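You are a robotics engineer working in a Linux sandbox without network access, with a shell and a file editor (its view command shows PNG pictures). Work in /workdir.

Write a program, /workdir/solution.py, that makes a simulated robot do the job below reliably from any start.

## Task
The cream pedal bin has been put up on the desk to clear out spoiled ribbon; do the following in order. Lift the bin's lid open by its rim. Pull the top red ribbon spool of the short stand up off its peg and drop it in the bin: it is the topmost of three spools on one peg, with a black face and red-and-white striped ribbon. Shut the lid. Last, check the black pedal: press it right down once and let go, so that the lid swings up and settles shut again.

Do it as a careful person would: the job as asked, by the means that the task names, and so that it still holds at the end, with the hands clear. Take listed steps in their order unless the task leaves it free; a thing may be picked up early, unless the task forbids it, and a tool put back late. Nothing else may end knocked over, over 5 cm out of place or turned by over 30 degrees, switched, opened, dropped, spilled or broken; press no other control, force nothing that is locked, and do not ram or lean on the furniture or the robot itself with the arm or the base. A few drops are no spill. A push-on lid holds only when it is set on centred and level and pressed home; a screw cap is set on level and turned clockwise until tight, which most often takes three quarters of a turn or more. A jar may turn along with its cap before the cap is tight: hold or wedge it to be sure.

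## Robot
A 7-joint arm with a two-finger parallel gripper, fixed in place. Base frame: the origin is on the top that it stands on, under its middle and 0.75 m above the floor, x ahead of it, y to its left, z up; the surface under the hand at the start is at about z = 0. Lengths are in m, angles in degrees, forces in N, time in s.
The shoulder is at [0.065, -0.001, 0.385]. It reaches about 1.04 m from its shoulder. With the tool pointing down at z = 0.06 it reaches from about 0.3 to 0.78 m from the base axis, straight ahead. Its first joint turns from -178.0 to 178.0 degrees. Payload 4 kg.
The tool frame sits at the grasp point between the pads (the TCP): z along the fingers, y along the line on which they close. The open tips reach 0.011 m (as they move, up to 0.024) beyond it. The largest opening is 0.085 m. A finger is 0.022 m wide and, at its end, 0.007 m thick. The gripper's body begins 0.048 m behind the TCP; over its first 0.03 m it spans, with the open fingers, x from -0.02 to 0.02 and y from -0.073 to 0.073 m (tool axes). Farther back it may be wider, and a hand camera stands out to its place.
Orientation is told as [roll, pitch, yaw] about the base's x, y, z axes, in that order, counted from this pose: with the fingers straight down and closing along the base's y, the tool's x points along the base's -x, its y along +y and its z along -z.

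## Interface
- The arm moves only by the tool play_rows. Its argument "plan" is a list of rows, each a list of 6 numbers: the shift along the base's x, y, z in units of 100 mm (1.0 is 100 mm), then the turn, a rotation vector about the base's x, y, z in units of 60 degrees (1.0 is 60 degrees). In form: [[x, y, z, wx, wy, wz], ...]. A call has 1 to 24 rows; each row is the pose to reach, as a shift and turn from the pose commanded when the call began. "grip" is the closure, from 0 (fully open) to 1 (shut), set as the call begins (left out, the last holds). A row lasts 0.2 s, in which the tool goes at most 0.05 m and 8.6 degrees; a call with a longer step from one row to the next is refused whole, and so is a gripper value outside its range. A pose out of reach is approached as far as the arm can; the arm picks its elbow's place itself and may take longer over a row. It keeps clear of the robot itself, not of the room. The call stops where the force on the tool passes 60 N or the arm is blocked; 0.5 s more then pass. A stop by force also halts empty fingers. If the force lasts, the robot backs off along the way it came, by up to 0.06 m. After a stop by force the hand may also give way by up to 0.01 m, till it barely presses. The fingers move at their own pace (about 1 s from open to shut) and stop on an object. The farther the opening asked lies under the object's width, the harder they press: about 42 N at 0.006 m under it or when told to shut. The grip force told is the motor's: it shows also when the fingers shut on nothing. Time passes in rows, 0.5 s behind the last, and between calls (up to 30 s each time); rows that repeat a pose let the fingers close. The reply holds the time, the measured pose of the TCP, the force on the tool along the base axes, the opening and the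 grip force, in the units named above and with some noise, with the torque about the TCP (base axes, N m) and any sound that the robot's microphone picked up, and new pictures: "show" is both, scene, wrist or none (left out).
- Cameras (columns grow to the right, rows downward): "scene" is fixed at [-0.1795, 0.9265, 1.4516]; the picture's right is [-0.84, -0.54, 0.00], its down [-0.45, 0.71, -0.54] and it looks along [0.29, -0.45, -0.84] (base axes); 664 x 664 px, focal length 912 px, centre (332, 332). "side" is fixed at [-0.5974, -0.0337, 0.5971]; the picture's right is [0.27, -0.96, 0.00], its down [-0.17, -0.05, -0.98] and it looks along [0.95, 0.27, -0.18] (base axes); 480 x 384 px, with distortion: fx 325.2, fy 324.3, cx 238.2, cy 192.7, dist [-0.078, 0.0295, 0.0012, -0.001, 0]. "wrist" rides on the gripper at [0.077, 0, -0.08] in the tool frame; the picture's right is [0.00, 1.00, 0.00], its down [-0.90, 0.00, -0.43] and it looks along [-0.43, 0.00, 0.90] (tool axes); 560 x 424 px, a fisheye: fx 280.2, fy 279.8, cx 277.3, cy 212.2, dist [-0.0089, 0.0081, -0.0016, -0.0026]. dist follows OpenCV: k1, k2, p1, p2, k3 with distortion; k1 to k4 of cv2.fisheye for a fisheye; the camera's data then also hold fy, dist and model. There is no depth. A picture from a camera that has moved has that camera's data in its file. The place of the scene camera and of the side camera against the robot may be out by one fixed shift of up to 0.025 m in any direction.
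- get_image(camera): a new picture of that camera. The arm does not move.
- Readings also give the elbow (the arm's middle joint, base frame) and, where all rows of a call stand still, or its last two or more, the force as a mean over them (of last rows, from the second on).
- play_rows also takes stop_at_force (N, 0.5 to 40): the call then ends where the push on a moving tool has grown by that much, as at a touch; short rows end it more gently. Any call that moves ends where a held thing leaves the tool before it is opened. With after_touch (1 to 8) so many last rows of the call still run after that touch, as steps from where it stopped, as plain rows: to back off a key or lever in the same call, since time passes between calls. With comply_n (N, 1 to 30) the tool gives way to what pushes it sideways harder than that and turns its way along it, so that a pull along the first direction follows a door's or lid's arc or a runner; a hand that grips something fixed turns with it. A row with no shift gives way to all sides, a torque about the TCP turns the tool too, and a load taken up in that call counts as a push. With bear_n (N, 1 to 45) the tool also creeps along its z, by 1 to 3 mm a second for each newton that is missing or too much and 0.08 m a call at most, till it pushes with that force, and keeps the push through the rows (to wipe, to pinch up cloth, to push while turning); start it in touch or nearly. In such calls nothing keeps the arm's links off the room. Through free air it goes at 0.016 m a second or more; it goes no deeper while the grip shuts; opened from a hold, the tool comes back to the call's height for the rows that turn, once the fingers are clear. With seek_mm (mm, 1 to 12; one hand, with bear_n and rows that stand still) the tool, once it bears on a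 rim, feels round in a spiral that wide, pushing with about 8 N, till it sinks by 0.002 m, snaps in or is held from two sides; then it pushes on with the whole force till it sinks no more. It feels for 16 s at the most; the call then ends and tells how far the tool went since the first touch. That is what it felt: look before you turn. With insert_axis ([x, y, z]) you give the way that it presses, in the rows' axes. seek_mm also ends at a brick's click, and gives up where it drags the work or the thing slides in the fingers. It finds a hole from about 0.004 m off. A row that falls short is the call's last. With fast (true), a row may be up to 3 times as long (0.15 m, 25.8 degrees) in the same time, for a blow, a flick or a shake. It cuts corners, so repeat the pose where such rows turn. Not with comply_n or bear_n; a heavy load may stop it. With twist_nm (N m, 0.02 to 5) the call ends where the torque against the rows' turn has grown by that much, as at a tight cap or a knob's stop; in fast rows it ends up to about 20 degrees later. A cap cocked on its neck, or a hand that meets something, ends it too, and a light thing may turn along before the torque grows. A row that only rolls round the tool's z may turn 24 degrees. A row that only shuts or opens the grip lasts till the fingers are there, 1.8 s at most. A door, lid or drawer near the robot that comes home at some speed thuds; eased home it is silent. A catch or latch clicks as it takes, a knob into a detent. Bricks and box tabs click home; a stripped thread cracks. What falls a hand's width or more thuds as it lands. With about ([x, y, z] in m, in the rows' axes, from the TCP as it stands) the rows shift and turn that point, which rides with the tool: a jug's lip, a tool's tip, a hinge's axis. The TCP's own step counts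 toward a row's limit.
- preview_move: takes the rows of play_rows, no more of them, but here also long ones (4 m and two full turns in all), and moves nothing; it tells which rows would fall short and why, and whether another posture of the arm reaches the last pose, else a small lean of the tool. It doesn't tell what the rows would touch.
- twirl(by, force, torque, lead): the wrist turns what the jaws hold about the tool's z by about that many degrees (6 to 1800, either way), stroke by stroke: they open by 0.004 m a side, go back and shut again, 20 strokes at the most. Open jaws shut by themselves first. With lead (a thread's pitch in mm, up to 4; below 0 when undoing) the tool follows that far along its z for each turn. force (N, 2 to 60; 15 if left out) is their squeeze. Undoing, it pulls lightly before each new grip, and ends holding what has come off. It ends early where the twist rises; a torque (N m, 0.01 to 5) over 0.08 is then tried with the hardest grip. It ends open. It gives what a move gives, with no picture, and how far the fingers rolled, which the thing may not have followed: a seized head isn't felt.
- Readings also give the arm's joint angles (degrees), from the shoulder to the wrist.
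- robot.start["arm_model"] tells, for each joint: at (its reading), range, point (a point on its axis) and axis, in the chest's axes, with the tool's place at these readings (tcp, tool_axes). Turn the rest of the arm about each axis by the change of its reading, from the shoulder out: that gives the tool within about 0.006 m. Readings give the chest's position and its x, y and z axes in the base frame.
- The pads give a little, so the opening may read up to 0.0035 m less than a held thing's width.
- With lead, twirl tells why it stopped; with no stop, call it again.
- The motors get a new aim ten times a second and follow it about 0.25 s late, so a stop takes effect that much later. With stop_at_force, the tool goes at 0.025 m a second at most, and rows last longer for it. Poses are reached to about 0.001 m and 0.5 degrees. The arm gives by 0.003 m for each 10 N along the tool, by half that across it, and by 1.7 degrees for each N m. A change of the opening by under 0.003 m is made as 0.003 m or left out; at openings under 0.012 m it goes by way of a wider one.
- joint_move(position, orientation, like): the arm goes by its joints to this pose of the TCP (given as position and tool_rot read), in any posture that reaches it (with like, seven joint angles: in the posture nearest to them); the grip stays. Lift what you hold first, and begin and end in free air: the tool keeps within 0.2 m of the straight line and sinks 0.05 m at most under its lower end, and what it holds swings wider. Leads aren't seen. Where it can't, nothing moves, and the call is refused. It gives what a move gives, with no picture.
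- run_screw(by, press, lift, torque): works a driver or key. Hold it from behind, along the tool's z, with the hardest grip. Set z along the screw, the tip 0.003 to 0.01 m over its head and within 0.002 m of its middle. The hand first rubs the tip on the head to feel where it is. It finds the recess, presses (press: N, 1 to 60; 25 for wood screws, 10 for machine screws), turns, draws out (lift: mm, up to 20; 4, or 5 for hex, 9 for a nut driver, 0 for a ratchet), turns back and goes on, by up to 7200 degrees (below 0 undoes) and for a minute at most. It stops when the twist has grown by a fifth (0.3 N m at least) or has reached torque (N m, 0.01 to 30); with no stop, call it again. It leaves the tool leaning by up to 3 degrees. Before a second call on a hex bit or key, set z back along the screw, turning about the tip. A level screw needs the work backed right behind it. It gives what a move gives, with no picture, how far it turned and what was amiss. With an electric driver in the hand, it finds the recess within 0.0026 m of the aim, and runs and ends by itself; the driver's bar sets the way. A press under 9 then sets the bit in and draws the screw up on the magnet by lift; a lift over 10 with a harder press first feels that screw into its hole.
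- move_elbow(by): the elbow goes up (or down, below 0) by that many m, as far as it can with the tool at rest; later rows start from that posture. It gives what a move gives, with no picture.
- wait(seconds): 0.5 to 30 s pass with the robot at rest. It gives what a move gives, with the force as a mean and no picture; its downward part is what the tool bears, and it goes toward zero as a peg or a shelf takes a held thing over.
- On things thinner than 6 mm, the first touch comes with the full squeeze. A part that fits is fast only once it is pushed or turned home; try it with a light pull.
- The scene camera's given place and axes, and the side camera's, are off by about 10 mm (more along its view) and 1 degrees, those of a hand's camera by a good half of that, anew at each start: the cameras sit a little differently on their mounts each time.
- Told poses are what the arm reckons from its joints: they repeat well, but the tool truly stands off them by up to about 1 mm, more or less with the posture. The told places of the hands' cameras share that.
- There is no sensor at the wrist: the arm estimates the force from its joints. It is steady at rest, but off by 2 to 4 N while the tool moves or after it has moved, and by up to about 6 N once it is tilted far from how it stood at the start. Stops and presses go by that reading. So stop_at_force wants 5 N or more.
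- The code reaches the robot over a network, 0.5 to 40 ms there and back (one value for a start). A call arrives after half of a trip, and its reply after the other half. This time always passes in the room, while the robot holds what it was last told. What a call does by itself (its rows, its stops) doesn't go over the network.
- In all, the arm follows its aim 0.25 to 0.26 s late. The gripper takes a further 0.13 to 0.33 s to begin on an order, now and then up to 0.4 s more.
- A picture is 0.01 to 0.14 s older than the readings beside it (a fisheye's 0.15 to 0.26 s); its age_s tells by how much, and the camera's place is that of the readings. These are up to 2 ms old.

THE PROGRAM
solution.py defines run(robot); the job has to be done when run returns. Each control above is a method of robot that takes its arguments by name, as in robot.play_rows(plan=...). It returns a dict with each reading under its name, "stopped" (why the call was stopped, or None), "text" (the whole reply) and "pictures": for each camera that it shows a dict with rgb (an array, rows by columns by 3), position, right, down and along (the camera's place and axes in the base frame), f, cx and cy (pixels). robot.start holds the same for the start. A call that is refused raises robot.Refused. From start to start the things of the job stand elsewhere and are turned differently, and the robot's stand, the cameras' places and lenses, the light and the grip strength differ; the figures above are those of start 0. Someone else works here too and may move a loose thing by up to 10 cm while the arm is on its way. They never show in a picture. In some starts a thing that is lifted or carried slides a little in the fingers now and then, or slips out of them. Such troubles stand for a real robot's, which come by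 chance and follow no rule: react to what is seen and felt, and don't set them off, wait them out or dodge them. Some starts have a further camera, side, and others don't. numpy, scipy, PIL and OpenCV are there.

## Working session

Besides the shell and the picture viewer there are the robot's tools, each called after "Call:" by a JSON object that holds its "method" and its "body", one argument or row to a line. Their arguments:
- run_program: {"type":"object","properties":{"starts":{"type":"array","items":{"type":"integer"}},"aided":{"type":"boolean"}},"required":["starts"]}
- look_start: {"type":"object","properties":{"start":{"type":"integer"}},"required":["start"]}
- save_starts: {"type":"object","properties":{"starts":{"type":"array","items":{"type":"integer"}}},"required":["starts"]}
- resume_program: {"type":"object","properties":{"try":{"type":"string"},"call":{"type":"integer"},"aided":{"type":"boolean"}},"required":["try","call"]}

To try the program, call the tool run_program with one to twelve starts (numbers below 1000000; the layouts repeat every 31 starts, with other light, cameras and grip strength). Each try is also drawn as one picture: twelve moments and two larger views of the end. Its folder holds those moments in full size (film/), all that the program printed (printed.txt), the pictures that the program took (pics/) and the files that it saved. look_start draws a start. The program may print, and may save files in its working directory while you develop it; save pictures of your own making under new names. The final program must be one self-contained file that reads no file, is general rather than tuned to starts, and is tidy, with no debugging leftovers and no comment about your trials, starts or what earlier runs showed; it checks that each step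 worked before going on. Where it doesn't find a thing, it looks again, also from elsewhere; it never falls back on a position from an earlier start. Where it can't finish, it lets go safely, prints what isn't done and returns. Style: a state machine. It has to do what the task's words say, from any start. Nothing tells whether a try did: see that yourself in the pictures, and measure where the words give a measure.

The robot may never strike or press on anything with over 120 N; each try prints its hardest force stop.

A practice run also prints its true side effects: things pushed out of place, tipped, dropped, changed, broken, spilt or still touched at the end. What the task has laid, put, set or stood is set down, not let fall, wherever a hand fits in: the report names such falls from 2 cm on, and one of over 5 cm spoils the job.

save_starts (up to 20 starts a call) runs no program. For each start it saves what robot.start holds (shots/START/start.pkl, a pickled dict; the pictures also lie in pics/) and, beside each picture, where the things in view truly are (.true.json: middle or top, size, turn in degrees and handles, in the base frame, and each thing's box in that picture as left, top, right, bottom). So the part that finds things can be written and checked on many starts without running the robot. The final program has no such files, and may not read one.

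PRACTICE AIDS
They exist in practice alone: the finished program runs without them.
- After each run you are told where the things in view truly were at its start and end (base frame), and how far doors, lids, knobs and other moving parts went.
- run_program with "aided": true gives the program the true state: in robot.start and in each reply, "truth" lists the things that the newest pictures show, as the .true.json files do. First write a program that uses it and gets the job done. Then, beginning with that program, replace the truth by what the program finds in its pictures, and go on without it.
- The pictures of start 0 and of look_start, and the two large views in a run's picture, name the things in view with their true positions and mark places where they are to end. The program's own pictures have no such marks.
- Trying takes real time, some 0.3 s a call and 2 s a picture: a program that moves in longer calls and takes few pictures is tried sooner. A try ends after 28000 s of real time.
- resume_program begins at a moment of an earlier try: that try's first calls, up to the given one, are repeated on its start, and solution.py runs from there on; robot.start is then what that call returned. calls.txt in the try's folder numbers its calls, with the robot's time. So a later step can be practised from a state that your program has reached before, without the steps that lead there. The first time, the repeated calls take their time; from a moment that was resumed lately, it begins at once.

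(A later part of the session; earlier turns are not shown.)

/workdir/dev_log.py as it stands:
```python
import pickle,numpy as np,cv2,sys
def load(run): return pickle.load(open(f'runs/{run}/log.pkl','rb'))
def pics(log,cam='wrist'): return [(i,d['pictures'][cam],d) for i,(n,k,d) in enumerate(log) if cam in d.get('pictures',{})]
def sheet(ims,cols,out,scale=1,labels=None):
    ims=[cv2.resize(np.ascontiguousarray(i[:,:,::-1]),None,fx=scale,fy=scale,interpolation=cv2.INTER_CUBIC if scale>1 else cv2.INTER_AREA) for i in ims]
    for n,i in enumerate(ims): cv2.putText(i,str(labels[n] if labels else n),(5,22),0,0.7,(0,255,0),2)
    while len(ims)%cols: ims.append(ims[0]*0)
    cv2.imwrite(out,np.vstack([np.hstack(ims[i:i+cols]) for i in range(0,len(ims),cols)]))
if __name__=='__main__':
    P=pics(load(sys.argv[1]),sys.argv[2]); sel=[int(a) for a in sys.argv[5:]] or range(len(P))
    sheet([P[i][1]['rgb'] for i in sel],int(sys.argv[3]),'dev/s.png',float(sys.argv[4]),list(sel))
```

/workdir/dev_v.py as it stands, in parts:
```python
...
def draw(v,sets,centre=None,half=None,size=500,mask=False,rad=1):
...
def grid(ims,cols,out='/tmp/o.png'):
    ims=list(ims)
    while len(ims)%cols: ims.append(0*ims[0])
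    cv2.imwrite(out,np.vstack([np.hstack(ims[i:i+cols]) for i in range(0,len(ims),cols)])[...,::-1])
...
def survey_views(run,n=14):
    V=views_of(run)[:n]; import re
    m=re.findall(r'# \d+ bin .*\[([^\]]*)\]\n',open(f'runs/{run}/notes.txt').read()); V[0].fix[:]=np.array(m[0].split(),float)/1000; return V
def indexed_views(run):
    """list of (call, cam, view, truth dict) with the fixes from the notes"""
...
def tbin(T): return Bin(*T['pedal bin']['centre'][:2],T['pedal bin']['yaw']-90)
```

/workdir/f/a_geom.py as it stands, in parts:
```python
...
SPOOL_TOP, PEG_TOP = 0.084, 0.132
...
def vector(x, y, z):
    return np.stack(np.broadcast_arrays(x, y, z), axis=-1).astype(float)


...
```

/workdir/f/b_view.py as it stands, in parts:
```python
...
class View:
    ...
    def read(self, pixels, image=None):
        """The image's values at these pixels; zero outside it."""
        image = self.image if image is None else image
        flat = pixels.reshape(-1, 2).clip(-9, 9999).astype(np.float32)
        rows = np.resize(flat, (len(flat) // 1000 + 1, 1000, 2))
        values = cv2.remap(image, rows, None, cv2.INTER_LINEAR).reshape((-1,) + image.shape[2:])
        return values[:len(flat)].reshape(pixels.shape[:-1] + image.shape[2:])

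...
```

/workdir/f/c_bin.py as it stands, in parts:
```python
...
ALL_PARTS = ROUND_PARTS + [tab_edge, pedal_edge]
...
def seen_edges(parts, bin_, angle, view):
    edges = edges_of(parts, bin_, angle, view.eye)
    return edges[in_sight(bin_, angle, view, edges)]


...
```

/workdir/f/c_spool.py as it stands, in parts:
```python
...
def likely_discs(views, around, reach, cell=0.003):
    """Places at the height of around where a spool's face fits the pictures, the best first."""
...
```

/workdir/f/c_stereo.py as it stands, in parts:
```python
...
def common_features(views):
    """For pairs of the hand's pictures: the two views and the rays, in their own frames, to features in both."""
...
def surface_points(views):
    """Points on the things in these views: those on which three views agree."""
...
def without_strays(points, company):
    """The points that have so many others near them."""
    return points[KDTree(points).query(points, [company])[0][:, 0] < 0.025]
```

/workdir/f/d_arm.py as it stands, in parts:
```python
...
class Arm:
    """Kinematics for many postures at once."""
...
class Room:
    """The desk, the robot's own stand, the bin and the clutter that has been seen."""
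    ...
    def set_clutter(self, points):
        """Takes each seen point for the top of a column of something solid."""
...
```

Call:
{"method": "run_program", "body": {
  "starts": [100,101,102,103,104,105,106,107,108,109,110,111],
  "aided": true
}}

```text
start 100: the program ran to its end; ended at 352 s after 163 calls; force stops 0; side effects: none; picture: runs/015_start100/film.png
truly, at the start (base frame, m): pedal bin lid middle [0.216, 0.595, 0.363], turned to -0.0 degrees (shut 0.0, open 94.0); ribbon spool middle [0.606, -0.034, 0.071], turned -135.0 degrees; pedal bin middle [0.217, 0.595, 0.173], turned -130.0 degrees; pedal middle [0.103, 0.692, 0.039], turned to -0.0 degrees (shut 0.0, open 6.0); bow sticker middle [0.382, 0.113, 0.176], turned -135.0 degrees; yellow backing card middle [0.455, 0.098, 0.176], turned -135.0 degrees; cradle jaw middle [0.689, 0.015, 0.397], slid to -0.0 (shut 0.0, open 0.022); sticker pouch middle [0.475, 0.109, 0.176], turned -135.0 degrees; phone cradle middle [0.698, -0.048, 0.395], turned to 17.0 degrees (shut -90.0, open 90.0); phone holder boom middle [0.515, -0.317, 0.399], turned to 0.0 degrees (shut 0.0, open 75.0); tissue-wrapped parcel middle [0.513, 0.142, 0.134], turned -140.0 degrees; thank-you card middle [0.567, 0.19, 0.177], turned -135.0 degrees; care card middle [0.564, 0.195, 0.176], turned -135.0 degrees; gift note card middle [0.57, 0.196, 0.176], turned -135.0 degrees; red gift box middle [0.516, 0.138, 0.131], turned -140.0 degrees; rope handle middle [0.724, 0.072, 0.222], turned to -0.0 degrees (shut 0.0, open 178.0)
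truly, at the end (base frame, m): pedal bin lid middle [0.216, 0.595, 0.363], turned to -0.0 degrees (shut 0.0, open 94.0); ribbon spool middle [0.211, 0.629, 0.037], turned 81.0 degrees; pedal bin middle [0.217, 0.595, 0.173], turned -130.0 degrees; pedal middle [0.103, 0.692, 0.039], turned to -0.0 degrees (shut 0.0, open 6.0)
truly, parts that move: pedal bin lid turns from 0 (shut) to 94 (open) degrees: -0 at the start, -0 to 91.6 on the way, -0 at the end; pedal turns from 0 (shut) to 6 (open) degrees: -0 at the start, -0 to 6.5 on the way, -0 at the end; cradle jaw slides from 0 (shut) to 22 (open) mm: -0 at the start, -0 to -0 on the way, -0 at the end; phone cradle turns from -90 (shut) to 90 (open) degrees: 17 at the start, 17 to 17 on the way, 17 at the end; phone holder boom turns from 0 (shut) to 75 (open) degrees: 0 at the start, 0 to 0 on the way, 0 at the end; rope handle turns from 0 (shut) to 178 (open) degrees: -0 at the start, -0 to -0 on the way, -0 at the end; top right drawer of the white chest slides from 0 (shut) to 204 (open) mm: 0 at the start, 0 to 0 on the way, 0 at the end; third-row right drawer of the white chest slides from 0 (shut) to 204 (open) mm: 0 at the start, 0 to 0 on the way, 0 at the end
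163 The job is done.

start 101: the program ran to its end; ended at 362 s after 169 calls; force stops 0; side effects: none; picture: runs/015_start101/film.png
truly, at the start (base frame, m): pedal bin lid middle [0.227, 0.607, 0.363], turned to -0.0 degrees (shut 0.0, open 94.0); ribbon spool middle [0.606, -0.034, 0.071], turned -135.0 degrees; pedal bin middle [0.228, 0.607, 0.173], turned -140.0 degrees; pedal middle [0.131, 0.721, 0.039], turned to -0.0 degrees (shut 0.0, open 6.0); bow sticker middle [0.382, 0.113, 0.176], turned -135.0 degrees; cradle jaw middle [0.689, 0.015, 0.397], slid to -0.0 (shut 0.0, open 0.022); yellow backing card middle [0.455, 0.098, 0.176], turned -135.0 degrees; sticker pouch middle [0.475, 0.109, 0.176], turned -135.0 degrees; phone cradle middle [0.698, -0.048, 0.395], turned to 17.0 degrees (shut -90.0, open 90.0); phone holder boom middle [0.515, -0.317, 0.399], turned to 0.0 degrees (shut 0.0, open 75.0); tissue-wrapped parcel middle [0.513, 0.142, 0.134], turned -140.0 degrees; thank-you card middle [0.567, 0.19, 0.177], turned -135.0 degrees; care card middle [0.564, 0.195, 0.176], turned -135.0 degrees; gift note card middle [0.57, 0.196, 0.176], turned -135.0 degrees; red gift box middle [0.516, 0.138, 0.131], turned -140.0 degrees; rope handle middle [0.724, 0.072, 0.222], turned to -0.0 degrees (shut 0.0, open 178.0)
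truly, at the end (base frame, m): pedal bin lid middle [0.227, 0.608, 0.363], turned to -0.0 degrees (shut 0.0, open 94.0); ribbon spool middle [0.234, 0.643, 0.037], turned 53.0 degrees; pedal bin middle [0.228, 0.607, 0.173], turned -140.0 degrees; pedal middle [0.131, 0.721, 0.039], turned to -0.0 degrees (shut 0.0, open 6.0)
truly, parts that move: pedal bin lid turns from 0 (shut) to 94 (open) degrees: -0 at the start, -0 to 91.4 on the way, -0 at the end; pedal turns from 0 (shut) to 6 (open) degrees: -0 at the start, -0 to 6.5 on the way, -0 at the end; cradle jaw slides from 0 (shut) to 22 (open) mm: -0 at the start, -0 to -0 on the way, -0 at the end; phone cradle turns from -90 (shut) to 90 (open) degrees: 17 at the start, 17 to 17 on the way, 17 at the end; phone holder boom turns from 0 (shut) to 75 (open) degrees: 0 at the start, 0 to 0 on the way, 0 at the end; rope handle turns from 0 (shut) to 178 (open) degrees: -0 at the start, -0 to -0 on the way, -0 at the end; top right drawer of the white chest slides from 0 (shut) to 204 (open) mm: 0 at the start, 0 to 0 on the way, 0 at the end
169 The job is done.

start 102: the program ran to its end; ended at 340 s after 155 calls; force stops 0; side effects: none; picture: runs/015_start102/film.png
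truly, at the start (base frame, m): pedal bin lid middle [0.51, 0.313, 0.363], turned to -0.0 degrees (shut 0.0, open 94.0); ribbon spool middle [0.354, -0.403, 0.071], turned -180.0 degrees; pedal bin middle [0.511, 0.313, 0.173], turned -86.0 degrees; pedal middle [0.361, 0.301, 0.039], turned to -0.0 degrees (shut 0.0, open 6.0); bow sticker middle [0.3, -0.14, 0.176], turned 180.0 degrees; sticker pouch middle [0.363, -0.209, 0.176], turned 180.0 degrees; yellow backing card middle [0.341, -0.203, 0.176], turned 180.0 degrees; care card middle [0.487, -0.21, 0.176], turned 180.0 degrees; thank-you card middle [0.485, -0.217, 0.177], turned 180.0 degrees; gift note card middle [0.492, -0.215, 0.176], turned 180.0 degrees; tissue-wrapped parcel middle [0.414, -0.212, 0.134], turned 175.0 degrees; cradle jaw middle [0.448, -0.427, 0.397], slid to -0.0 (shut 0.0, open 0.022); red gift box middle [0.413, -0.217, 0.131], turned 175.0 degrees
truly, at the end (base frame, m): pedal bin lid middle [0.51, 0.313, 0.363], turned to -0.0 degrees (shut 0.0, open 94.0); ribbon spool middle [0.477, 0.292, 0.037], turned -140.0 degrees; pedal bin middle [0.511, 0.313, 0.173], turned -86.0 degrees; pedal middle [0.361, 0.301, 0.039], turned to -0.0 degrees (shut 0.0, open 6.0)
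truly, parts that move: pedal bin lid turns from 0 (shut) to 94 (open) degrees: -0 at the start, -0 to 94 on the way, -0 at the end; pedal turns from 0 (shut) to 6 (open) degrees: -0 at the start, -0 to 6.5 on the way, -0 at the end; cradle jaw slides from 0 (shut) to 22 (open) mm: -0 at the start, -0 to -0 on the way, -0 at the end; phone cradle turns from -90 (shut) to 90 (open) degrees: 17 at the start, 17 to 17 on the way, 17 at the end; rope handle turns from 0 (shut) to 178 (open) degrees: -0 at the start, -0 to -0 on the way, -0 at the end; phone holder boom turns from 0 (shut) to 75 (open) degrees: 0 at the start, 0 to 0 on the way, 0 at the end; top right drawer of the white chest slides from 0 (shut) to 204 (open) mm: 0 at the start, 0 to 0 on the way, 0 at the end; third-row right drawer of the white chest slides from 0 (shut) to 204 (open) mm: 0 at the start, 0 to 0 on the way, 0 at the end
155 The job is done.

start 103: the program ran to its end; ended at 373 s after 168 calls; force stops 0; side effects: none; picture: runs/015_start103/film.png
truly, at the start (base frame, m): pedal bin lid middle [0.224, 0.649, 0.363], turned to -0.0 degrees (shut 0.0, open 94.0); ribbon spool middle [0.535, -0.034, 0.071], turned -135.0 degrees; pedal bin middle [0.225, 0.649, 0.173], turned -55.0 degrees; pedal middle [0.103, 0.562, 0.039], turned to -0.0 degrees (shut 0.0, open 6.0); cradle jaw middle [0.619, 0.015, 0.397], slid to -0.0 (shut 0.0, open 0.022); phone cradle middle [0.627, -0.048, 0.395], turned to 17.0 degrees (shut -90.0, open 90.0); yellow backing card middle [0.385, 0.098, 0.176], turned -135.0 degrees; sticker pouch middle [0.404, 0.109, 0.176], turned -135.0 degrees; bow sticker middle [0.311, 0.113, 0.176], turned -135.0 degrees; thank-you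 card middle [0.496, 0.19, 0.177], turned -135.0 degrees; care card middle [0.493, 0.195, 0.176], turned -135.0 degrees; gift note card middle [0.5, 0.196, 0.176], turned -135.0 degrees; phone holder boom middle [0.444, -0.317, 0.399], turned to 0.0 degrees (shut 0.0, open 75.0); tissue-wrapped parcel middle [0.442, 0.142, 0.134], turned -140.0 degrees; rope handle middle [0.653, 0.072, 0.222], turned to -0.0 degrees (shut 0.0, open 178.0); red gift box middle [0.446, 0.138, 0.131], turned -140.0 degrees
truly, at the end (base frame, m): pedal bin lid middle [0.224, 0.649, 0.363], turned to -0.0 degrees (shut 0.0, open 94.0); ribbon spool middle [0.246, 0.65, 0.037], turned -4.0 degrees; pedal bin middle [0.225, 0.649, 0.173], turned -55.0 degrees; pedal middle [0.103, 0.562, 0.039], turned to -0.0 degrees (shut 0.0, open 6.0)
truly, parts that move: pedal bin lid turns from 0 (shut) to 94 (open) degrees: -0 at the start, -0 to 94 on the way, -0 at the end; pedal turns from 0 (shut) to 6 (open) degrees: -0 at the start, -0 to 6.5 on the way, -0 at the end; cradle jaw slides from 0 (shut) to 22 (open) mm: -0 at the start, -0 to -0 on the way, -0 at the end; phone cradle turns from -90 (shut) to 90 (open) degrees: 17 at the start, 17 to 17 on the way, 17 at the end; phone holder boom turns from 0 (shut) to 75 (open) degrees: 0 at the start, 0 to 0 on the way, 0 at the end; rope handle turns from 0 (shut) to 178 (open) degrees: -0 at the start, -0 to -0 on the way, -0 at the end; ribbon handle turns from 0 (shut) to 178 (open) degrees: -0 at the start, -0 to -0 on the way, -0 at the end; top right drawer of the white chest slides from 0 (shut) to 204 (open) mm: 0 at the start, 0 to 0 on the way, 0 at the end
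168 The job is done.

start 104: the program did not end by itself; ended at 81 s after 49 calls; force stops 0; side effects: none; picture: runs/015_start104/film.png
truly, at the start (base frame, m): pedal bin lid middle [0.204, 0.564, 0.363], turned to -0.0 degrees (shut 0.0, open 94.0); ribbon spool middle [0.606, -0.034, 0.071], turned -135.0 degrees; pedal bin middle [0.203, 0.564, 0.173], turned 125.0 degrees; pedal middle [0.326, 0.65, 0.039], turned to -0.0 degrees (shut 0.0, open 6.0); cradle jaw middle [0.689, 0.015, 0.397], slid to -0.0 (shut 0.0, open 0.022); bow sticker middle [0.382, 0.113, 0.176], turned -135.0 degrees; yellow backing card middle [0.455, 0.098, 0.176], turned -135.0 degrees; phone cradle middle [0.698, -0.048, 0.395], turned to 17.0 degrees (shut -90.0, open 90.0); sticker pouch middle [0.475, 0.109, 0.176], turned -135.0 degrees; phone holder boom middle [0.515, -0.317, 0.399], turned to 0.0 degrees (shut 0.0, open 75.0); tissue-wrapped parcel middle [0.513, 0.142, 0.134], turned -140.0 degrees; thank-you card middle [0.567, 0.19, 0.177], turned -135.0 degrees; care card middle [0.564, 0.195, 0.176], turned -135.0 degrees; gift note card middle [0.57, 0.196, 0.176], turned -135.0 degrees; red gift box middle [0.516, 0.138, 0.131], turned -140.0 degrees; rope handle middle [0.724, 0.072, 0.222], turned to -0.0 degrees (shut 0.0, open 178.0)
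truly, at the end (base frame, m): pedal bin lid middle [0.204, 0.564, 0.363], turned to -0.0 degrees (shut 0.0, open 94.0); ribbon spool middle [0.606, -0.034, 0.071], turned -135.0 degrees; pedal bin middle [0.203, 0.564, 0.173], turned 125.0 degrees; pedal middle [0.326, 0.65, 0.039], turned to -0.0 degrees (shut 0.0, open 6.0); phone holder boom middle [0.515, -0.317, 0.399], turned to 0.0 degrees (shut 0.0, open 75.0); phone cradle middle [0.698, -0.048, 0.395], turned to 17.0 degrees (shut -90.0, open 90.0); cradle jaw middle [0.689, 0.015, 0.397], slid to -0.0 (shut 0.0, open 0.022); sticky note block middle [0.791, -0.243, 0.456], turned -135.0 degrees; sticky note block middle [0.791, -0.243, 0.414], turned -135.0 degrees; mini case of clips middle [0.672, -0.361, 0.254], turned -135.0 degrees; sticky note block middle [0.846, -0.188, 0.456], turned -135.0 degrees; yellow backing card middle [0.455, 0.098, 0.176], turned -135.0 degrees; mini case of clips middle [0.624, -0.41, 0.254], turned -135.0 degrees; mini case of clips middle [0.723, -0.31, 0.254], turned -135.0 degrees; sticky note block middle [0.846, -0.188, 0.414], turned -135.0 degrees; sticker pouch middle [0.475, 0.109, 0.176], turned -135.0 degrees
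truly, parts that move: pedal bin lid turns from 0 (shut) to 94 (open) degrees: -0 at the start, -0 to -0 on the way, -0 at the end; pedal turns from 0 (shut) to 6 (open) degrees: -0 at the start, -0 to -0 on the way, -0 at the end; cradle jaw slides from 0 (shut) to 22 (open) mm: -0 at the start, -0 to -0 on the way, -0 at the end; phone cradle turns from -90 (shut) to 90 (open) degrees: 17 at the start, 17 to 17 on the way, 17 at the end; phone holder boom turns from 0 (shut) to 75 (open) degrees: 0 at the start, 0 to 0 on the way, 0 at the end; rope handle turns from 0 (shut) to 178 (open) degrees: -0 at the start, -0 to -0 on the way, -0 at the end

start 105: the program ran to its end; ended at 343 s after 160 calls; force stops 0; side effects: none; picture: runs/015_start105/film.png
truly, at the start (base frame, m): pedal bin lid middle [0.158, 0.517, 0.363], turned to -0.0 degrees (shut 0.0, open 94.0); ribbon spool middle [0.57, -0.07, 0.071], turned -135.0 degrees; pedal bin middle [0.157, 0.516, 0.173], turned 146.0 degrees; pedal middle [0.24, 0.641, 0.039], turned to -0.0 degrees (shut 0.0, open 6.0); cradle jaw middle [0.654, -0.02, 0.397], slid to -0.0 (shut 0.0, open 0.022); bow sticker middle [0.347, 0.078, 0.176], turned -135.0 degrees; yellow backing card middle [0.42, 0.062, 0.176], turned -135.0 degrees; phone cradle middle [0.663, -0.084, 0.395], turned to 17.0 degrees (shut -90.0, open 90.0); sticker pouch middle [0.44, 0.073, 0.176], turned -135.0 degrees; thank-you card middle [0.532, 0.154, 0.177], turned -135.0 degrees; care card middle [0.528, 0.16, 0.176], turned -135.0 degrees; gift note card middle [0.535, 0.16, 0.176], turned -135.0 degrees; tissue-wrapped parcel middle [0.478, 0.107, 0.134], turned -140.0 degrees; phone holder boom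 middle [0.48, -0.352, 0.399], turned to 0.0 degrees (shut 0.0, open 75.0); red gift box middle [0.481, 0.103, 0.131], turned -140.0 degrees; rope handle middle [0.689, 0.037, 0.222], turned to -0.0 degrees (shut 0.0, open 178.0)
truly, at the end (base frame, m): pedal bin lid middle [0.158, 0.517, 0.363], turned to -0.0 degrees (shut 0.0, open 94.0); ribbon spool middle [0.193, 0.531, 0.037], turned 31.0 degrees; pedal bin middle [0.157, 0.516, 0.173], turned 146.0 degrees; pedal middle [0.24, 0.641, 0.039], turned to -0.0 degrees (shut 0.0, open 6.0)
truly, parts that move: pedal bin lid turns from 0 (shut) to 94 (open) degrees: -0 at the start, -0 to 91.6 on the way, -0 at the end; pedal turns from 0 (shut) to 6 (open) degrees: -0 at the start, -0 to 6.5 on the way, -0 at the end; cradle jaw slides from 0 (shut) to 22 (open) mm: -0 at the start, -0 to -0 on the way, -0 at the end; phone cradle turns from -90 (shut) to 90 (open) degrees: 17 at the start, 17 to 17 on the way, 17 at the end; phone holder boom turns from 0 (shut) to 75 (open) degrees: 0 at the start, 0 to 0 on the way, 0 at the end; rope handle turns from 0 (shut) to 178 (open) degrees: -0 at the start, -0 to -0 on the way, -0 at the end; top right drawer of the white chest slides from 0 (shut) to 204 (open) mm: 0 at the start, 0 to 0 on the way, 0 at the end; third-row right drawer of the white chest slides from 0 (shut) to 204 (open) mm: 0 at the start, 0 to 0 on the way, 0 at the end
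160 The job is done.

start 106: the program ran to its end; ended at 348 s after 163 calls; force stops 0; side effects: none; picture: runs/015_start106/film.png
truly, at the start (base frame, m): pedal bin lid middle [0.229, 0.569, 0.363], turned to -0.0 degrees (shut 0.0, open 94.0); ribbon spool middle [0.606, -0.034, 0.071], turned -135.0 degrees; pedal bin middle [0.228, 0.568, 0.173], turned 135.0 degrees; pedal middle [0.335, 0.674, 0.039], turned to -0.0 degrees (shut 0.0, open 6.0); cradle jaw middle [0.689, 0.015, 0.397], slid to -0.0 (shut 0.0, open 0.022); bow sticker middle [0.382, 0.113, 0.176], turned -135.0 degrees; phone cradle middle [0.698, -0.048, 0.395], turned to 17.0 degrees (shut -90.0, open 90.0); yellow backing card middle [0.455, 0.098, 0.176], turned -135.0 degrees; sticker pouch middle [0.475, 0.109, 0.176], turned -135.0 degrees; phone holder boom middle [0.515, -0.317, 0.399], turned to 0.0 degrees (shut 0.0, open 75.0); tissue-wrapped parcel middle [0.513, 0.142, 0.134], turned -140.0 degrees; thank-you card middle [0.567, 0.19, 0.177], turned -135.0 degrees; care card middle [0.564, 0.195, 0.176], turned -135.0 degrees; gift note card middle [0.57, 0.196, 0.176], turned -135.0 degrees; red gift box middle [0.516, 0.138, 0.131], turned -140.0 degrees; rope handle middle [0.724, 0.072, 0.222], turned to -0.0 degrees (shut 0.0, open 178.0)
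truly, at the end (base frame, m): pedal bin lid middle [0.229, 0.569, 0.363], turned to -0.0 degrees (shut 0.0, open 94.0); ribbon spool middle [0.237, 0.593, 0.037], turned 26.0 degrees; pedal bin middle [0.228, 0.568, 0.173], turned 135.0 degrees; pedal middle [0.335, 0.674, 0.039], turned to -0.0 degrees (shut 0.0, open 6.0); bow sticker middle [0.382, 0.113, 0.176], turned -135.0 degrees; sticker pouch middle [0.475, 0.109, 0.176], turned -135.0 degrees; yellow backing card middle [0.455, 0.098, 0.176], turned -135.0 degrees; care card middle [0.564, 0.195, 0.176], turned -135.0 degrees; thank-you card middle [0.567, 0.19, 0.177], turned -135.0 degrees; gift note card middle [0.57, 0.196, 0.176], turned -135.0 degrees; cradle jaw middle [0.689, 0.015, 0.397], slid to -0.0 (shut 0.0, open 0.022); tissue-wrapped parcel middle [0.513, 0.143, 0.134], turned -140.0 degrees
truly, parts that move: pedal bin lid turns from 0 (shut) to 94 (open) degrees: -0 at the start, -0 to 91.6 on the way, -0 at the end; pedal turns from 0 (shut) to 6 (open) degrees: -0 at the start, -0 to 6.5 on the way, -0 at the end; cradle jaw slides from 0 (shut) to 22 (open) mm: -0 at the start, -0 to -0 on the way, -0 at the end; phone cradle turns from -90 (shut) to 90 (open) degrees: 17 at the start, 17 to 17 on the way, 17 at the end; phone holder boom turns from 0 (shut) to 75 (open) degrees: 0 at the start, 0 to 0 on the way, 0 at the end; rope handle turns from 0 (shut) to 178 (open) degrees: -0 at the start, -0 to -0 on the way, -0 at the end; third-row right drawer of the white chest slides from 0 (shut) to 204 (open) mm: 0 at the start, 0 to 0 on the way, 0 at the end; second-row right drawer of the white chest slides from 0 (shut) to 204 (open) mm: 0 at the start, 0 to 0 on the way, 0 at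 the end
163 The job is done.

start 107: the program ran to its end; ended at 362 s after 174 calls; force stops 0; side effects: none; picture: runs/015_start107/film.png
truly, at the start (base frame, m): pedal bin lid middle [0.269, 0.651, 0.363], turned to -0.0 degrees (shut 0.0, open 94.0); ribbon spool middle [0.606, -0.034, 0.071], turned -135.0 degrees; pedal bin middle [0.269, 0.65, 0.173], turned -143.0 degrees; pedal middle [0.179, 0.769, 0.039], turned to -0.0 degrees (shut 0.0, open 6.0); bow sticker middle [0.382, 0.113, 0.176], turned -135.0 degrees; cradle jaw middle [0.689, 0.015, 0.397], slid to -0.0 (shut 0.0, open 0.022); yellow backing card middle [0.455, 0.098, 0.176], turned -135.0 degrees; sticker pouch middle [0.475, 0.109, 0.176], turned -135.0 degrees; phone cradle middle [0.698, -0.048, 0.395], turned to 17.0 degrees (shut -90.0, open 90.0); phone holder boom middle [0.515, -0.317, 0.399], turned to 0.0 degrees (shut 0.0, open 75.0); tissue-wrapped parcel middle [0.513, 0.142, 0.134], turned -140.0 degrees; thank-you card middle [0.567, 0.19, 0.177], turned -135.0 degrees; care card middle [0.564, 0.195, 0.176], turned -135.0 degrees; gift note card middle [0.57, 0.196, 0.176], turned -135.0 degrees; red gift box middle [0.516, 0.138, 0.131], turned -140.0 degrees; rope handle middle [0.724, 0.072, 0.222], turned to -0.0 degrees (shut 0.0, open 178.0)
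truly, at the end (base frame, m): pedal bin lid middle [0.269, 0.651, 0.363], turned to -0.0 degrees (shut 0.0, open 94.0); ribbon spool middle [0.289, 0.633, 0.058], turned -1.0 degrees; pedal bin middle [0.269, 0.65, 0.173], turned -143.0 degrees; pedal middle [0.179, 0.769, 0.039], turned to -0.0 degrees (shut 0.0, open 6.0)
truly, parts that move: pedal bin lid turns from 0 (shut) to 94 (open) degrees: -0 at the start, -0 to 94 on the way, -0 at the end; pedal turns from 0 (shut) to 6 (open) degrees: -0 at the start, -0 to 6.5 on the way, -0 at the end; cradle jaw slides from 0 (shut) to 22 (open) mm: -0 at the start, -0 to -0 on the way, -0 at the end; phone cradle turns from -90 (shut) to 90 (open) degrees: 17 at the start, 17 to 17 on the way, 17 at the end; phone holder boom turns from 0 (shut) to 75 (open) degrees: 0 at the start, 0 to 0 on the way, 0 at the end; rope handle turns from 0 (shut) to 178 (open) degrees: -0 at the start, -0 to -0 on the way, -0 at the end; top right drawer of the white chest slides from 0 (shut) to 204 (open) mm: 0 at the start, 0 to 0 on the way, 0 at the end; ribbon handle turns from 0 (shut) to 178 (open) degrees: -0 at the start, -0 to -0 on the way, -0 at the end
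174 The job is done.

start 108: the program ran to its end; ended at 276 s after 127 calls; force stops 0; side effects: none; picture: runs/015_start108/film.png
truly, at the start (base frame, m): pedal bin lid middle [0.54, 0.249, 0.363], turned to -0.0 degrees (shut 0.0, open 94.0); ribbon spool middle [0.404, -0.453, 0.071], turned -180.0 degrees; pedal bin middle [0.541, 0.249, 0.173], turned -102.0 degrees; pedal middle [0.394, 0.279, 0.039], turned to -0.0 degrees (shut 0.0, open 6.0); bow sticker middle [0.35, -0.19, 0.176], turned 180.0 degrees; sticker pouch middle [0.413, -0.259, 0.176], turned 180.0 degrees; yellow backing card middle [0.391, -0.253, 0.176], turned 180.0 degrees; care card middle [0.537, -0.26, 0.176], turned 180.0 degrees; thank-you card middle [0.535, -0.267, 0.177], turned 180.0 degrees; gift note card middle [0.542, -0.265, 0.176], turned 180.0 degrees; tissue-wrapped parcel middle [0.463, -0.262, 0.134], turned 175.0 degrees; red gift box middle [0.463, -0.267, 0.131], turned 175.0 degrees; cradle jaw middle [0.498, -0.477, 0.397], slid to -0.0 (shut 0.0, open 0.022)
truly, at the end (base frame, m): pedal bin lid middle [0.678, 0.22, 0.475], turned to 90.5 degrees (shut 0.0, open 94.0); ribbon spool middle [0.404, -0.453, 0.071], turned -180.0 degrees; pedal bin middle [0.541, 0.248, 0.173], turned -101.0 degrees; pedal middle [0.394, 0.278, 0.039], turned to -0.0 degrees (shut 0.0, open 6.0)
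truly, parts that move: pedal bin lid turns from 0 (shut) to 94 (open) degrees: -0 at the start, -0 to 90.5 on the way, 90.5 at the end; pedal turns from 0 (shut) to 6 (open) degrees: -0 at the start, -0 to -0 on the way, -0 at the end; cradle jaw slides from 0 (shut) to 22 (open) mm: -0 at the start, -0 to -0 on the way, -0 at the end; phone holder boom turns from 0 (shut) to 75 (open) degrees: 0 at the start, 0 to 0 on the way, 0 at the end; phone cradle turns from -90 (shut) to 90 (open) degrees: 17 at the start, 17 to 17 on the way, 17 at the end; rope handle turns from 0 (shut) to 178 (open) degrees: -0 at the start, -0 to -0 on the way, -0 at the end; top right drawer of the white chest slides from 0 (shut) to 204 (open) mm: 0 at the start, 0 to 0 on the way, 0 at the end; third-row right drawer of the white chest slides from 0 (shut) to 204 (open) mm: 0 at the start, 0 to 0 on the way, 0 at the end
64   setback: the bin is not where it was
81   setback: the views of the bin do not agree
94   setback: the views of the bin do not agree
111   setback: the views of the bin do not agree
127   setback: the views of the bin do not agree

start 109: the program ran to its end; ended at 360 s after 171 calls; force stops 0; side effects: none; picture: runs/015_start109/film.png
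truly, at the start (base frame, m): pedal bin lid middle [0.31, 0.669, 0.363], turned to -0.0 degrees (shut 0.0, open 94.0); ribbon spool middle [0.606, -0.034, 0.071], turned -135.0 degrees; pedal bin middle [0.31, 0.668, 0.173], turned -146.0 degrees; pedal middle [0.226, 0.792, 0.039], turned to -0.0 degrees (shut 0.0, open 6.0); bow sticker middle [0.382, 0.113, 0.176], turned -135.0 degrees; cradle jaw middle [0.689, 0.015, 0.397], slid to -0.0 (shut 0.0, open 0.022); yellow backing card middle [0.455, 0.098, 0.176], turned -135.0 degrees; sticker pouch middle [0.475, 0.109, 0.176], turned -135.0 degrees; phone cradle middle [0.698, -0.048, 0.395], turned to 17.0 degrees (shut -90.0, open 90.0); phone holder boom middle [0.515, -0.317, 0.399], turned to 0.0 degrees (shut 0.0, open 75.0); tissue-wrapped parcel middle [0.513, 0.142, 0.134], turned -140.0 degrees; thank-you card middle [0.567, 0.19, 0.177], turned -135.0 degrees; care card middle [0.564, 0.195, 0.176], turned -135.0 degrees; gift note card middle [0.57, 0.196, 0.176], turned -135.0 degrees; red gift box middle [0.516, 0.138, 0.131], turned -140.0 degrees; rope handle middle [0.724, 0.072, 0.222], turned to -0.0 degrees (shut 0.0, open 178.0)
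truly, at the end (base frame, m): pedal bin lid middle [0.31, 0.669, 0.363], turned to -0.0 degrees (shut 0.0, open 94.0); ribbon spool middle [0.24, 0.687, 0.037], turned 155.0 degrees; pedal bin middle [0.31, 0.668, 0.173], turned -146.0 degrees; pedal middle [0.226, 0.793, 0.039], turned to -0.0 degrees (shut 0.0, open 6.0)
truly, parts that move: pedal bin lid turns from 0 (shut) to 94 (open) degrees: -0 at the start, -0 to 94 on the way, -0 at the end; pedal turns from 0 (shut) to 6 (open) degrees: -0 at the start, -0 to 6.5 on the way, -0 at the end; cradle jaw slides from 0 (shut) to 22 (open) mm: -0 at the start, -0 to -0 on the way, -0 at the end; phone cradle turns from -90 (shut) to 90 (open) degrees: 17 at the start, 17 to 17 on the way, 17 at the end; phone holder boom turns from 0 (shut) to 75 (open) degrees: 0 at the start, 0 to 0 on the way, 0 at the end; rope handle turns from 0 (shut) to 178 (open) degrees: -0 at the start, -0 to -0 on the way, -0 at the end; top right drawer of the white chest slides from 0 (shut) to 204 (open) mm: 0 at the start, 0 to 0 on the way, 0 at the end; third-row right drawer of the white chest slides from 0 (shut) to 204 (open) mm: 0 at the start, 0 to 0 on the way, 0 at the end
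171 The job is done.

start 110: the program ran to its end; ended at 328 s after 151 calls; force stops 0; side effects: none; picture: runs/015_start110/film.png
truly, at the start (base frame, m): pedal bin lid middle [0.202, 0.637, 0.363], turned to -0.0 degrees (shut 0.0, open 94.0); ribbon spool middle [0.535, -0.034, 0.071], turned -135.0 degrees; pedal bin middle [0.201, 0.638, 0.173], turned 53.0 degrees; pedal middle [0.321, 0.548, 0.039], turned to -0.0 degrees (shut 0.0, open 6.0); cradle jaw middle [0.619, 0.015, 0.397], slid to -0.0 (shut 0.0, open 0.022); phone cradle middle [0.627, -0.048, 0.395], turned to 17.0 degrees (shut -90.0, open 90.0); yellow backing card middle [0.385, 0.098, 0.176], turned -135.0 degrees; sticker pouch middle [0.404, 0.109, 0.176], turned -135.0 degrees; bow sticker middle [0.311, 0.113, 0.176], turned -135.0 degrees; phone holder boom middle [0.444, -0.317, 0.399], turned to 0.0 degrees (shut 0.0, open 75.0); thank-you card middle [0.496, 0.19, 0.177], turned -135.0 degrees; care card middle [0.493, 0.195, 0.176], turned -135.0 degrees; tissue-wrapped parcel middle [0.442, 0.142, 0.134], turned -140.0 degrees; gift note card middle [0.5, 0.196, 0.176], turned -135.0 degrees; rope handle middle [0.653, 0.072, 0.222], turned to -0.0 degrees (shut 0.0, open 178.0); red gift box middle [0.446, 0.138, 0.131], turned -140.0 degrees
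truly, at the end (base frame, m): pedal bin lid middle [0.201, 0.636, 0.363], turned to -0.0 degrees (shut 0.0, open 94.0); ribbon spool middle [0.206, 0.679, 0.037], turned 90.0 degrees; pedal bin middle [0.2, 0.637, 0.173], turned 53.0 degrees; pedal middle [0.319, 0.546, 0.039], turned to -0.0 degrees (shut 0.0, open 6.0)
truly, parts that move: pedal bin lid turns from 0 (shut) to 94 (open) degrees: -0 at the start, -0 to 94 on the way, -0 at the end; pedal turns from 0 (shut) to 6 (open) degrees: -0 at the start, -0 to 6.5 on the way, -0 at the end; cradle jaw slides from 0 (shut) to 22 (open) mm: -0 at the start, -0 to -0 on the way, -0 at the end; phone cradle turns from -90 (shut) to 90 (open) degrees: 17 at the start, 17 to 17 on the way, 17 at the end; phone holder boom turns from 0 (shut) to 75 (open) degrees: 0 at the start, 0 to 0 on the way, 0 at the end; rope handle turns from 0 (shut) to 178 (open) degrees: -0 at the start, -0 to -0 on the way, -0 at the end; second-row right drawer of the white chest slides from 0 (shut) to 204 (open) mm: 0 at the start, 0 to 0 on the way, 0 at the end; top drawer of the right five-drawer chest slides from 0 (shut) to 200 (open) mm: 0 at the start, 0 to 0 on the way, 0 at the end
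151 The job is done.

start 111: the program ran to its end; ended at 357 s after 166 calls; force stops 0; side effects: none; picture: runs/015_start111/film.png
truly, at the start (base frame, m): pedal bin lid middle [0.21, 0.585, 0.363], turned to -0.0 degrees (shut 0.0, open 94.0); ribbon spool middle [0.606, -0.034, 0.071], turned -135.0 degrees; pedal bin middle [0.211, 0.584, 0.173], turned -133.0 degrees; pedal middle [0.101, 0.686, 0.039], turned to -0.0 degrees (shut 0.0, open 6.0); bow sticker middle [0.382, 0.113, 0.176], turned -135.0 degrees; yellow backing card middle [0.455, 0.098, 0.176], turned -135.0 degrees; cradle jaw middle [0.689, 0.015, 0.397], slid to -0.0 (shut 0.0, open 0.022); sticker pouch middle [0.475, 0.109, 0.176], turned -135.0 degrees; phone cradle middle [0.698, -0.048, 0.395], turned to 17.0 degrees (shut -90.0, open 90.0); phone holder boom middle [0.515, -0.317, 0.399], turned to 0.0 degrees (shut 0.0, open 75.0); tissue-wrapped parcel middle [0.513, 0.142, 0.134], turned -140.0 degrees; thank-you card middle [0.567, 0.19, 0.177], turned -135.0 degrees; care card middle [0.564, 0.195, 0.176], turned -135.0 degrees; gift note card middle [0.57, 0.196, 0.176], turned -135.0 degrees; red gift box middle [0.516, 0.138, 0.131], turned -140.0 degrees; rope handle middle [0.724, 0.072, 0.222], turned to -0.0 degrees (shut 0.0, open 178.0)
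truly, at the end (base frame, m): pedal bin lid middle [0.213, 0.585, 0.363], turned to -0.0 degrees (shut 0.0, open 94.0); ribbon spool middle [0.196, 0.6, 0.037], turned 117.0 degrees; pedal bin middle [0.214, 0.584, 0.173], turned -132.0 degrees; pedal middle [0.103, 0.685, 0.039], turned to -0.0 degrees (shut 0.0, open 6.0)
truly, parts that move: pedal bin lid turns from 0 (shut) to 94 (open) degrees: -0 at the start, -0 to 90 on the way, -0 at the end; pedal turns from 0 (shut) to 6 (open) degrees: -0 at the start, -0 to 6.5 on the way, -0 at the end; cradle jaw slides from 0 (shut) to 22 (open) mm: -0 at the start, -0 to -0 on the way, -0 at the end; phone cradle turns from -90 (shut) to 90 (open) degrees: 17 at the start, 17 to 17 on the way, 17 at the end; phone holder boom turns from 0 (shut) to 75 (open) degrees: 0 at the start, 0 to 0 on the way, 0 at the end; rope handle turns from 0 (shut) to 178 (open) degrees: -0 at the start, -0 to -0 on the way, -0 at the end
166 The job is done.
```

```bash
cd /workdir; ls -la runs/015_start104; cat runs/015_start104/printed.txt | tail; cat runs/015_start104/notes.txt; tail -5 runs/015_start104/calls.txt | cut -c1-200; echo; cat runs/015_start108/notes.txt | cut -c1-200; grep -h "real" runs/015_*/printed.txt runs/015_*/notes.txt | tr '\n' ' '; free -m
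```

```text
total 1448
drwxr-xr-x  4 agent agent    4096 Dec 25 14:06 .
drwxr-xr-x 45 agent agent    4096 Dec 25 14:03 ..
-rw-r--r--  1 agent agent     922 Jan  1  1970 calls.txt
drwxr-xr-x  2 agent agent    4096 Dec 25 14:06 film
-rw-r--r--  1 agent agent 1381223 Jan  1  1970 film.png
-rw-r--r--  1 agent agent     320 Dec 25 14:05 notes.txt
drwxr-xr-x  2 agent agent    4096 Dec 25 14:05 pics
-rw-r--r--  1 agent agent       0 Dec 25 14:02 printed.txt
-rw-r--r--  1 agent agent   73186 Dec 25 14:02 solution.py
survey
find bin
   # 23 rough [0.216 0.557 0.   ] 36.0
   # 34 bin [0.2026 0.5636 0.    ] 35.0 0.0 [0.83, 0.79, 0.76] 0.762 [ 1.9 -1.6  5.5 -3.4 -2.5  0.6]
   # 34 scene [ 13.  12.  19.   3. -10.  21.] 0.867
find spool
   # 34 disc [ 0.6048 -0.0341  0.0839] 0.97 0.074
   # 49 disc [ 0.605  -0.0342  0.0837] 0.944 0.064
45 75.6 s get_image
46 78.0 s joint_move
47 80.2 s joint_move
48 81.2 s wait
49 81.2 s get_image

survey
find bin
   # 21 rough [0.551 0.242 0.   ] 168.0
   # 32 bin [0.5405 0.2479 0.    ] 168.5 0.0 [0.88, 0.85, 0.75] 0.903 [-3.7  4.7  0.5 -0.2  6.   3.2]
   # 32 scene [ 51.  19.  19. -19.  77. -14.] 0.229
find spool
   # 32 disc [ 0.4018 -0.4526  0.0848] 0.886 0.051
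   # 49 disc [ 0.4022 -0.4522  0.0838] 0.948 0.053
open lid
   # 53 LidByEdges -1 [ 67. 129.] 1.047
   # 56 check [0.0004 0.0008] 0.0 [0.11, 0.9] [0.5402 0.2485 0.    ] 168.6
   # 59 arc [-0.9, 1.7, -3.4] 0.071 None
   # 64 check [0.0034 0.0012] 91.0 [0.11, 0.66] [0.537  0.2482 0.    ] 168.3
  setback: the bin is not where it was
find bin
   # 65 rough [0.541 0.248 0.   ] 168.0
   # 81 bin [0.4173 0.3533 0.    ] 83.7 15.0 [0.15, 0.12, 0.14] 0.119 [-3.4  4.9  1.2  0.3  5.6  2.9]
  setback: the views of the bin do not agree
find bin
   # 82 rough [0.541 0.248 0.   ] 267.0
   # 94 bin [0.4565 0.1001 0.    ] 299.8 0.0 [0.23, 0.19, 0.17] 0.274 [-3.4  4.9  1.3  0.4  5.6  2.8]
  setback: the views of the bin do not agree
find bin
   # 95 rough [0.541 0.248 0.   ] 168.0
   # 111 bin [0.4026 0.3614 0.    ] 259.5 10.0 [0.11, 0.1, 0.14] 0.168 [-3.4  4.9  0.9  0.3  5.5  2.8]
  setback: the views of the bin do not agree
find bin
   # 112 rough [0.541 0.248 0.   ] 267.0
   # 127 bin [0.4589 0.0997 0.    ] 23.6 9.0 [0.24, 0.3, 0.2] 0.245 [-3.4  4.9  1.3  0.3  5.5  2.9]
  setback: the views of the bin do not agree
give up
not done
   # real 523 calls 128
   # real 658 calls 164    # real 691 calls 170    # real 677 calls 156    # real 714 calls 169    # real 632 calls 161    # real 654 calls 164    # real 681 calls 175    # real 523 calls 128    # real 690 calls 172    # real 626 calls 152    # real 638 calls 167                total        used        free      shared  buff/cache   available
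Mem:            3984         379        2947          13         883        3605
Swap:              0           0           0
```

```bash
cd /workdir; export OMP_NUM_THREADS=1; dmesg 2>/dev/null | tail -3; cat > /tmp/t5.py <<'E'
exec(open('dev_v.py').read())
I=indexed_views('015_start108'); print([(i,c) for i,c,f,T in I])
ims=[]
for i,c,f,T in I:
    if i in (32,65) or (66<i<=80 and c=='wrist'):
        v=f(); B=tbin(T)
        if c=='scene': v.fix[:]=0
        ims.append(draw(v,[seen_edges(ALL_PARTS,B,T['pedal bin lid']['now'],v)[:,:3]],B.centre+0.25*Z,0.35,400,mask=True))
grid(ims,3)
E
python3 /tmp/t5.py
```

```text
[(1, 'scene'), (4, 'wrist'), (7, 'wrist'), (11, 'wrist'), (14, 'wrist'), (17, 'wrist'), (20, 'wrist'), (21, 'scene'), (24, 'wrist'), (27, 'wrist'), (31, 'wrist'), (32, 'scene'), (36, 'wrist'), (42, 'wrist'), (45, 'wrist'), (49, 'wrist'), (55, 'scene'), (56, 'wrist'), (63, 'scene'), (64, 'wrist'), (65, 'scene'), (69, 'wrist'), (75, 'wrist'), (80, 'wrist'), (81, 'scene'), (82, 'scene'), (86, 'wrist'), (89, 'wrist'), (93, 'wrist'), (94, 'scene'), (95, 'scene'), (100, 'wrist'), (107, 'wrist'), (110, 'wrist'), (111, 'scene'), (112, 'scene'), (118, 'wrist'), (122, 'wrist'), (126, 'wrist'), (127, 'scene')]
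```

View /tmp/o.png

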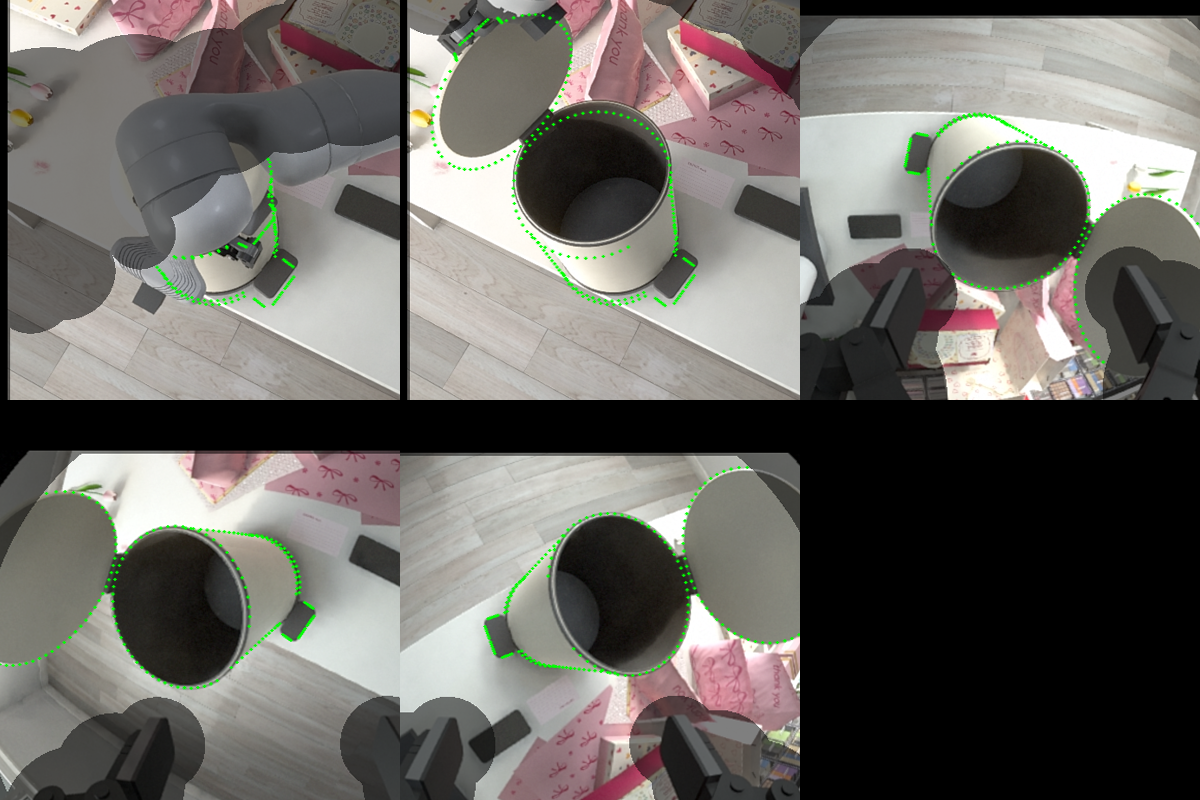

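```bash
cd /workdir; export OMP_NUM_THREADS=1; cat > /tmp/t6.py <<'E'
exec(open('dev_v.py').read())
import resource
def rss(t): print(t,resource.getrusage(resource.RUSAGE_SELF).ru_maxrss//1024,'MB peak', round(time.process_time(),1),'s',flush=True)
rss('import')
V=survey_views(sys.argv[1]); rss('views')
pairs=common_features(V); rss('features')
likely_discs(V,vector(0.1,0,SPOOL_TOP),0.75); rss('discs')
P=surface_points(V); rss('stereo'); print(len(P),len(without_strays(P,100))); rss('strays')
L=load(sys.argv[1]); room=Room(Arm(L[0][2])); room.set_clutter(P); rss('field')
E
python3 /tmp/t6.py 015_start100
```

```text
import 95 MB peak 0.4 s
views 357 MB peak 1.9 s
features 357 MB peak 4.0 s
discs 390 MB peak 12.9 s
stereo 512 MB peak 33.3 s
206431 202453
strays 512 MB peak 36.5 s
field 512 MB peak 37.1 s
```

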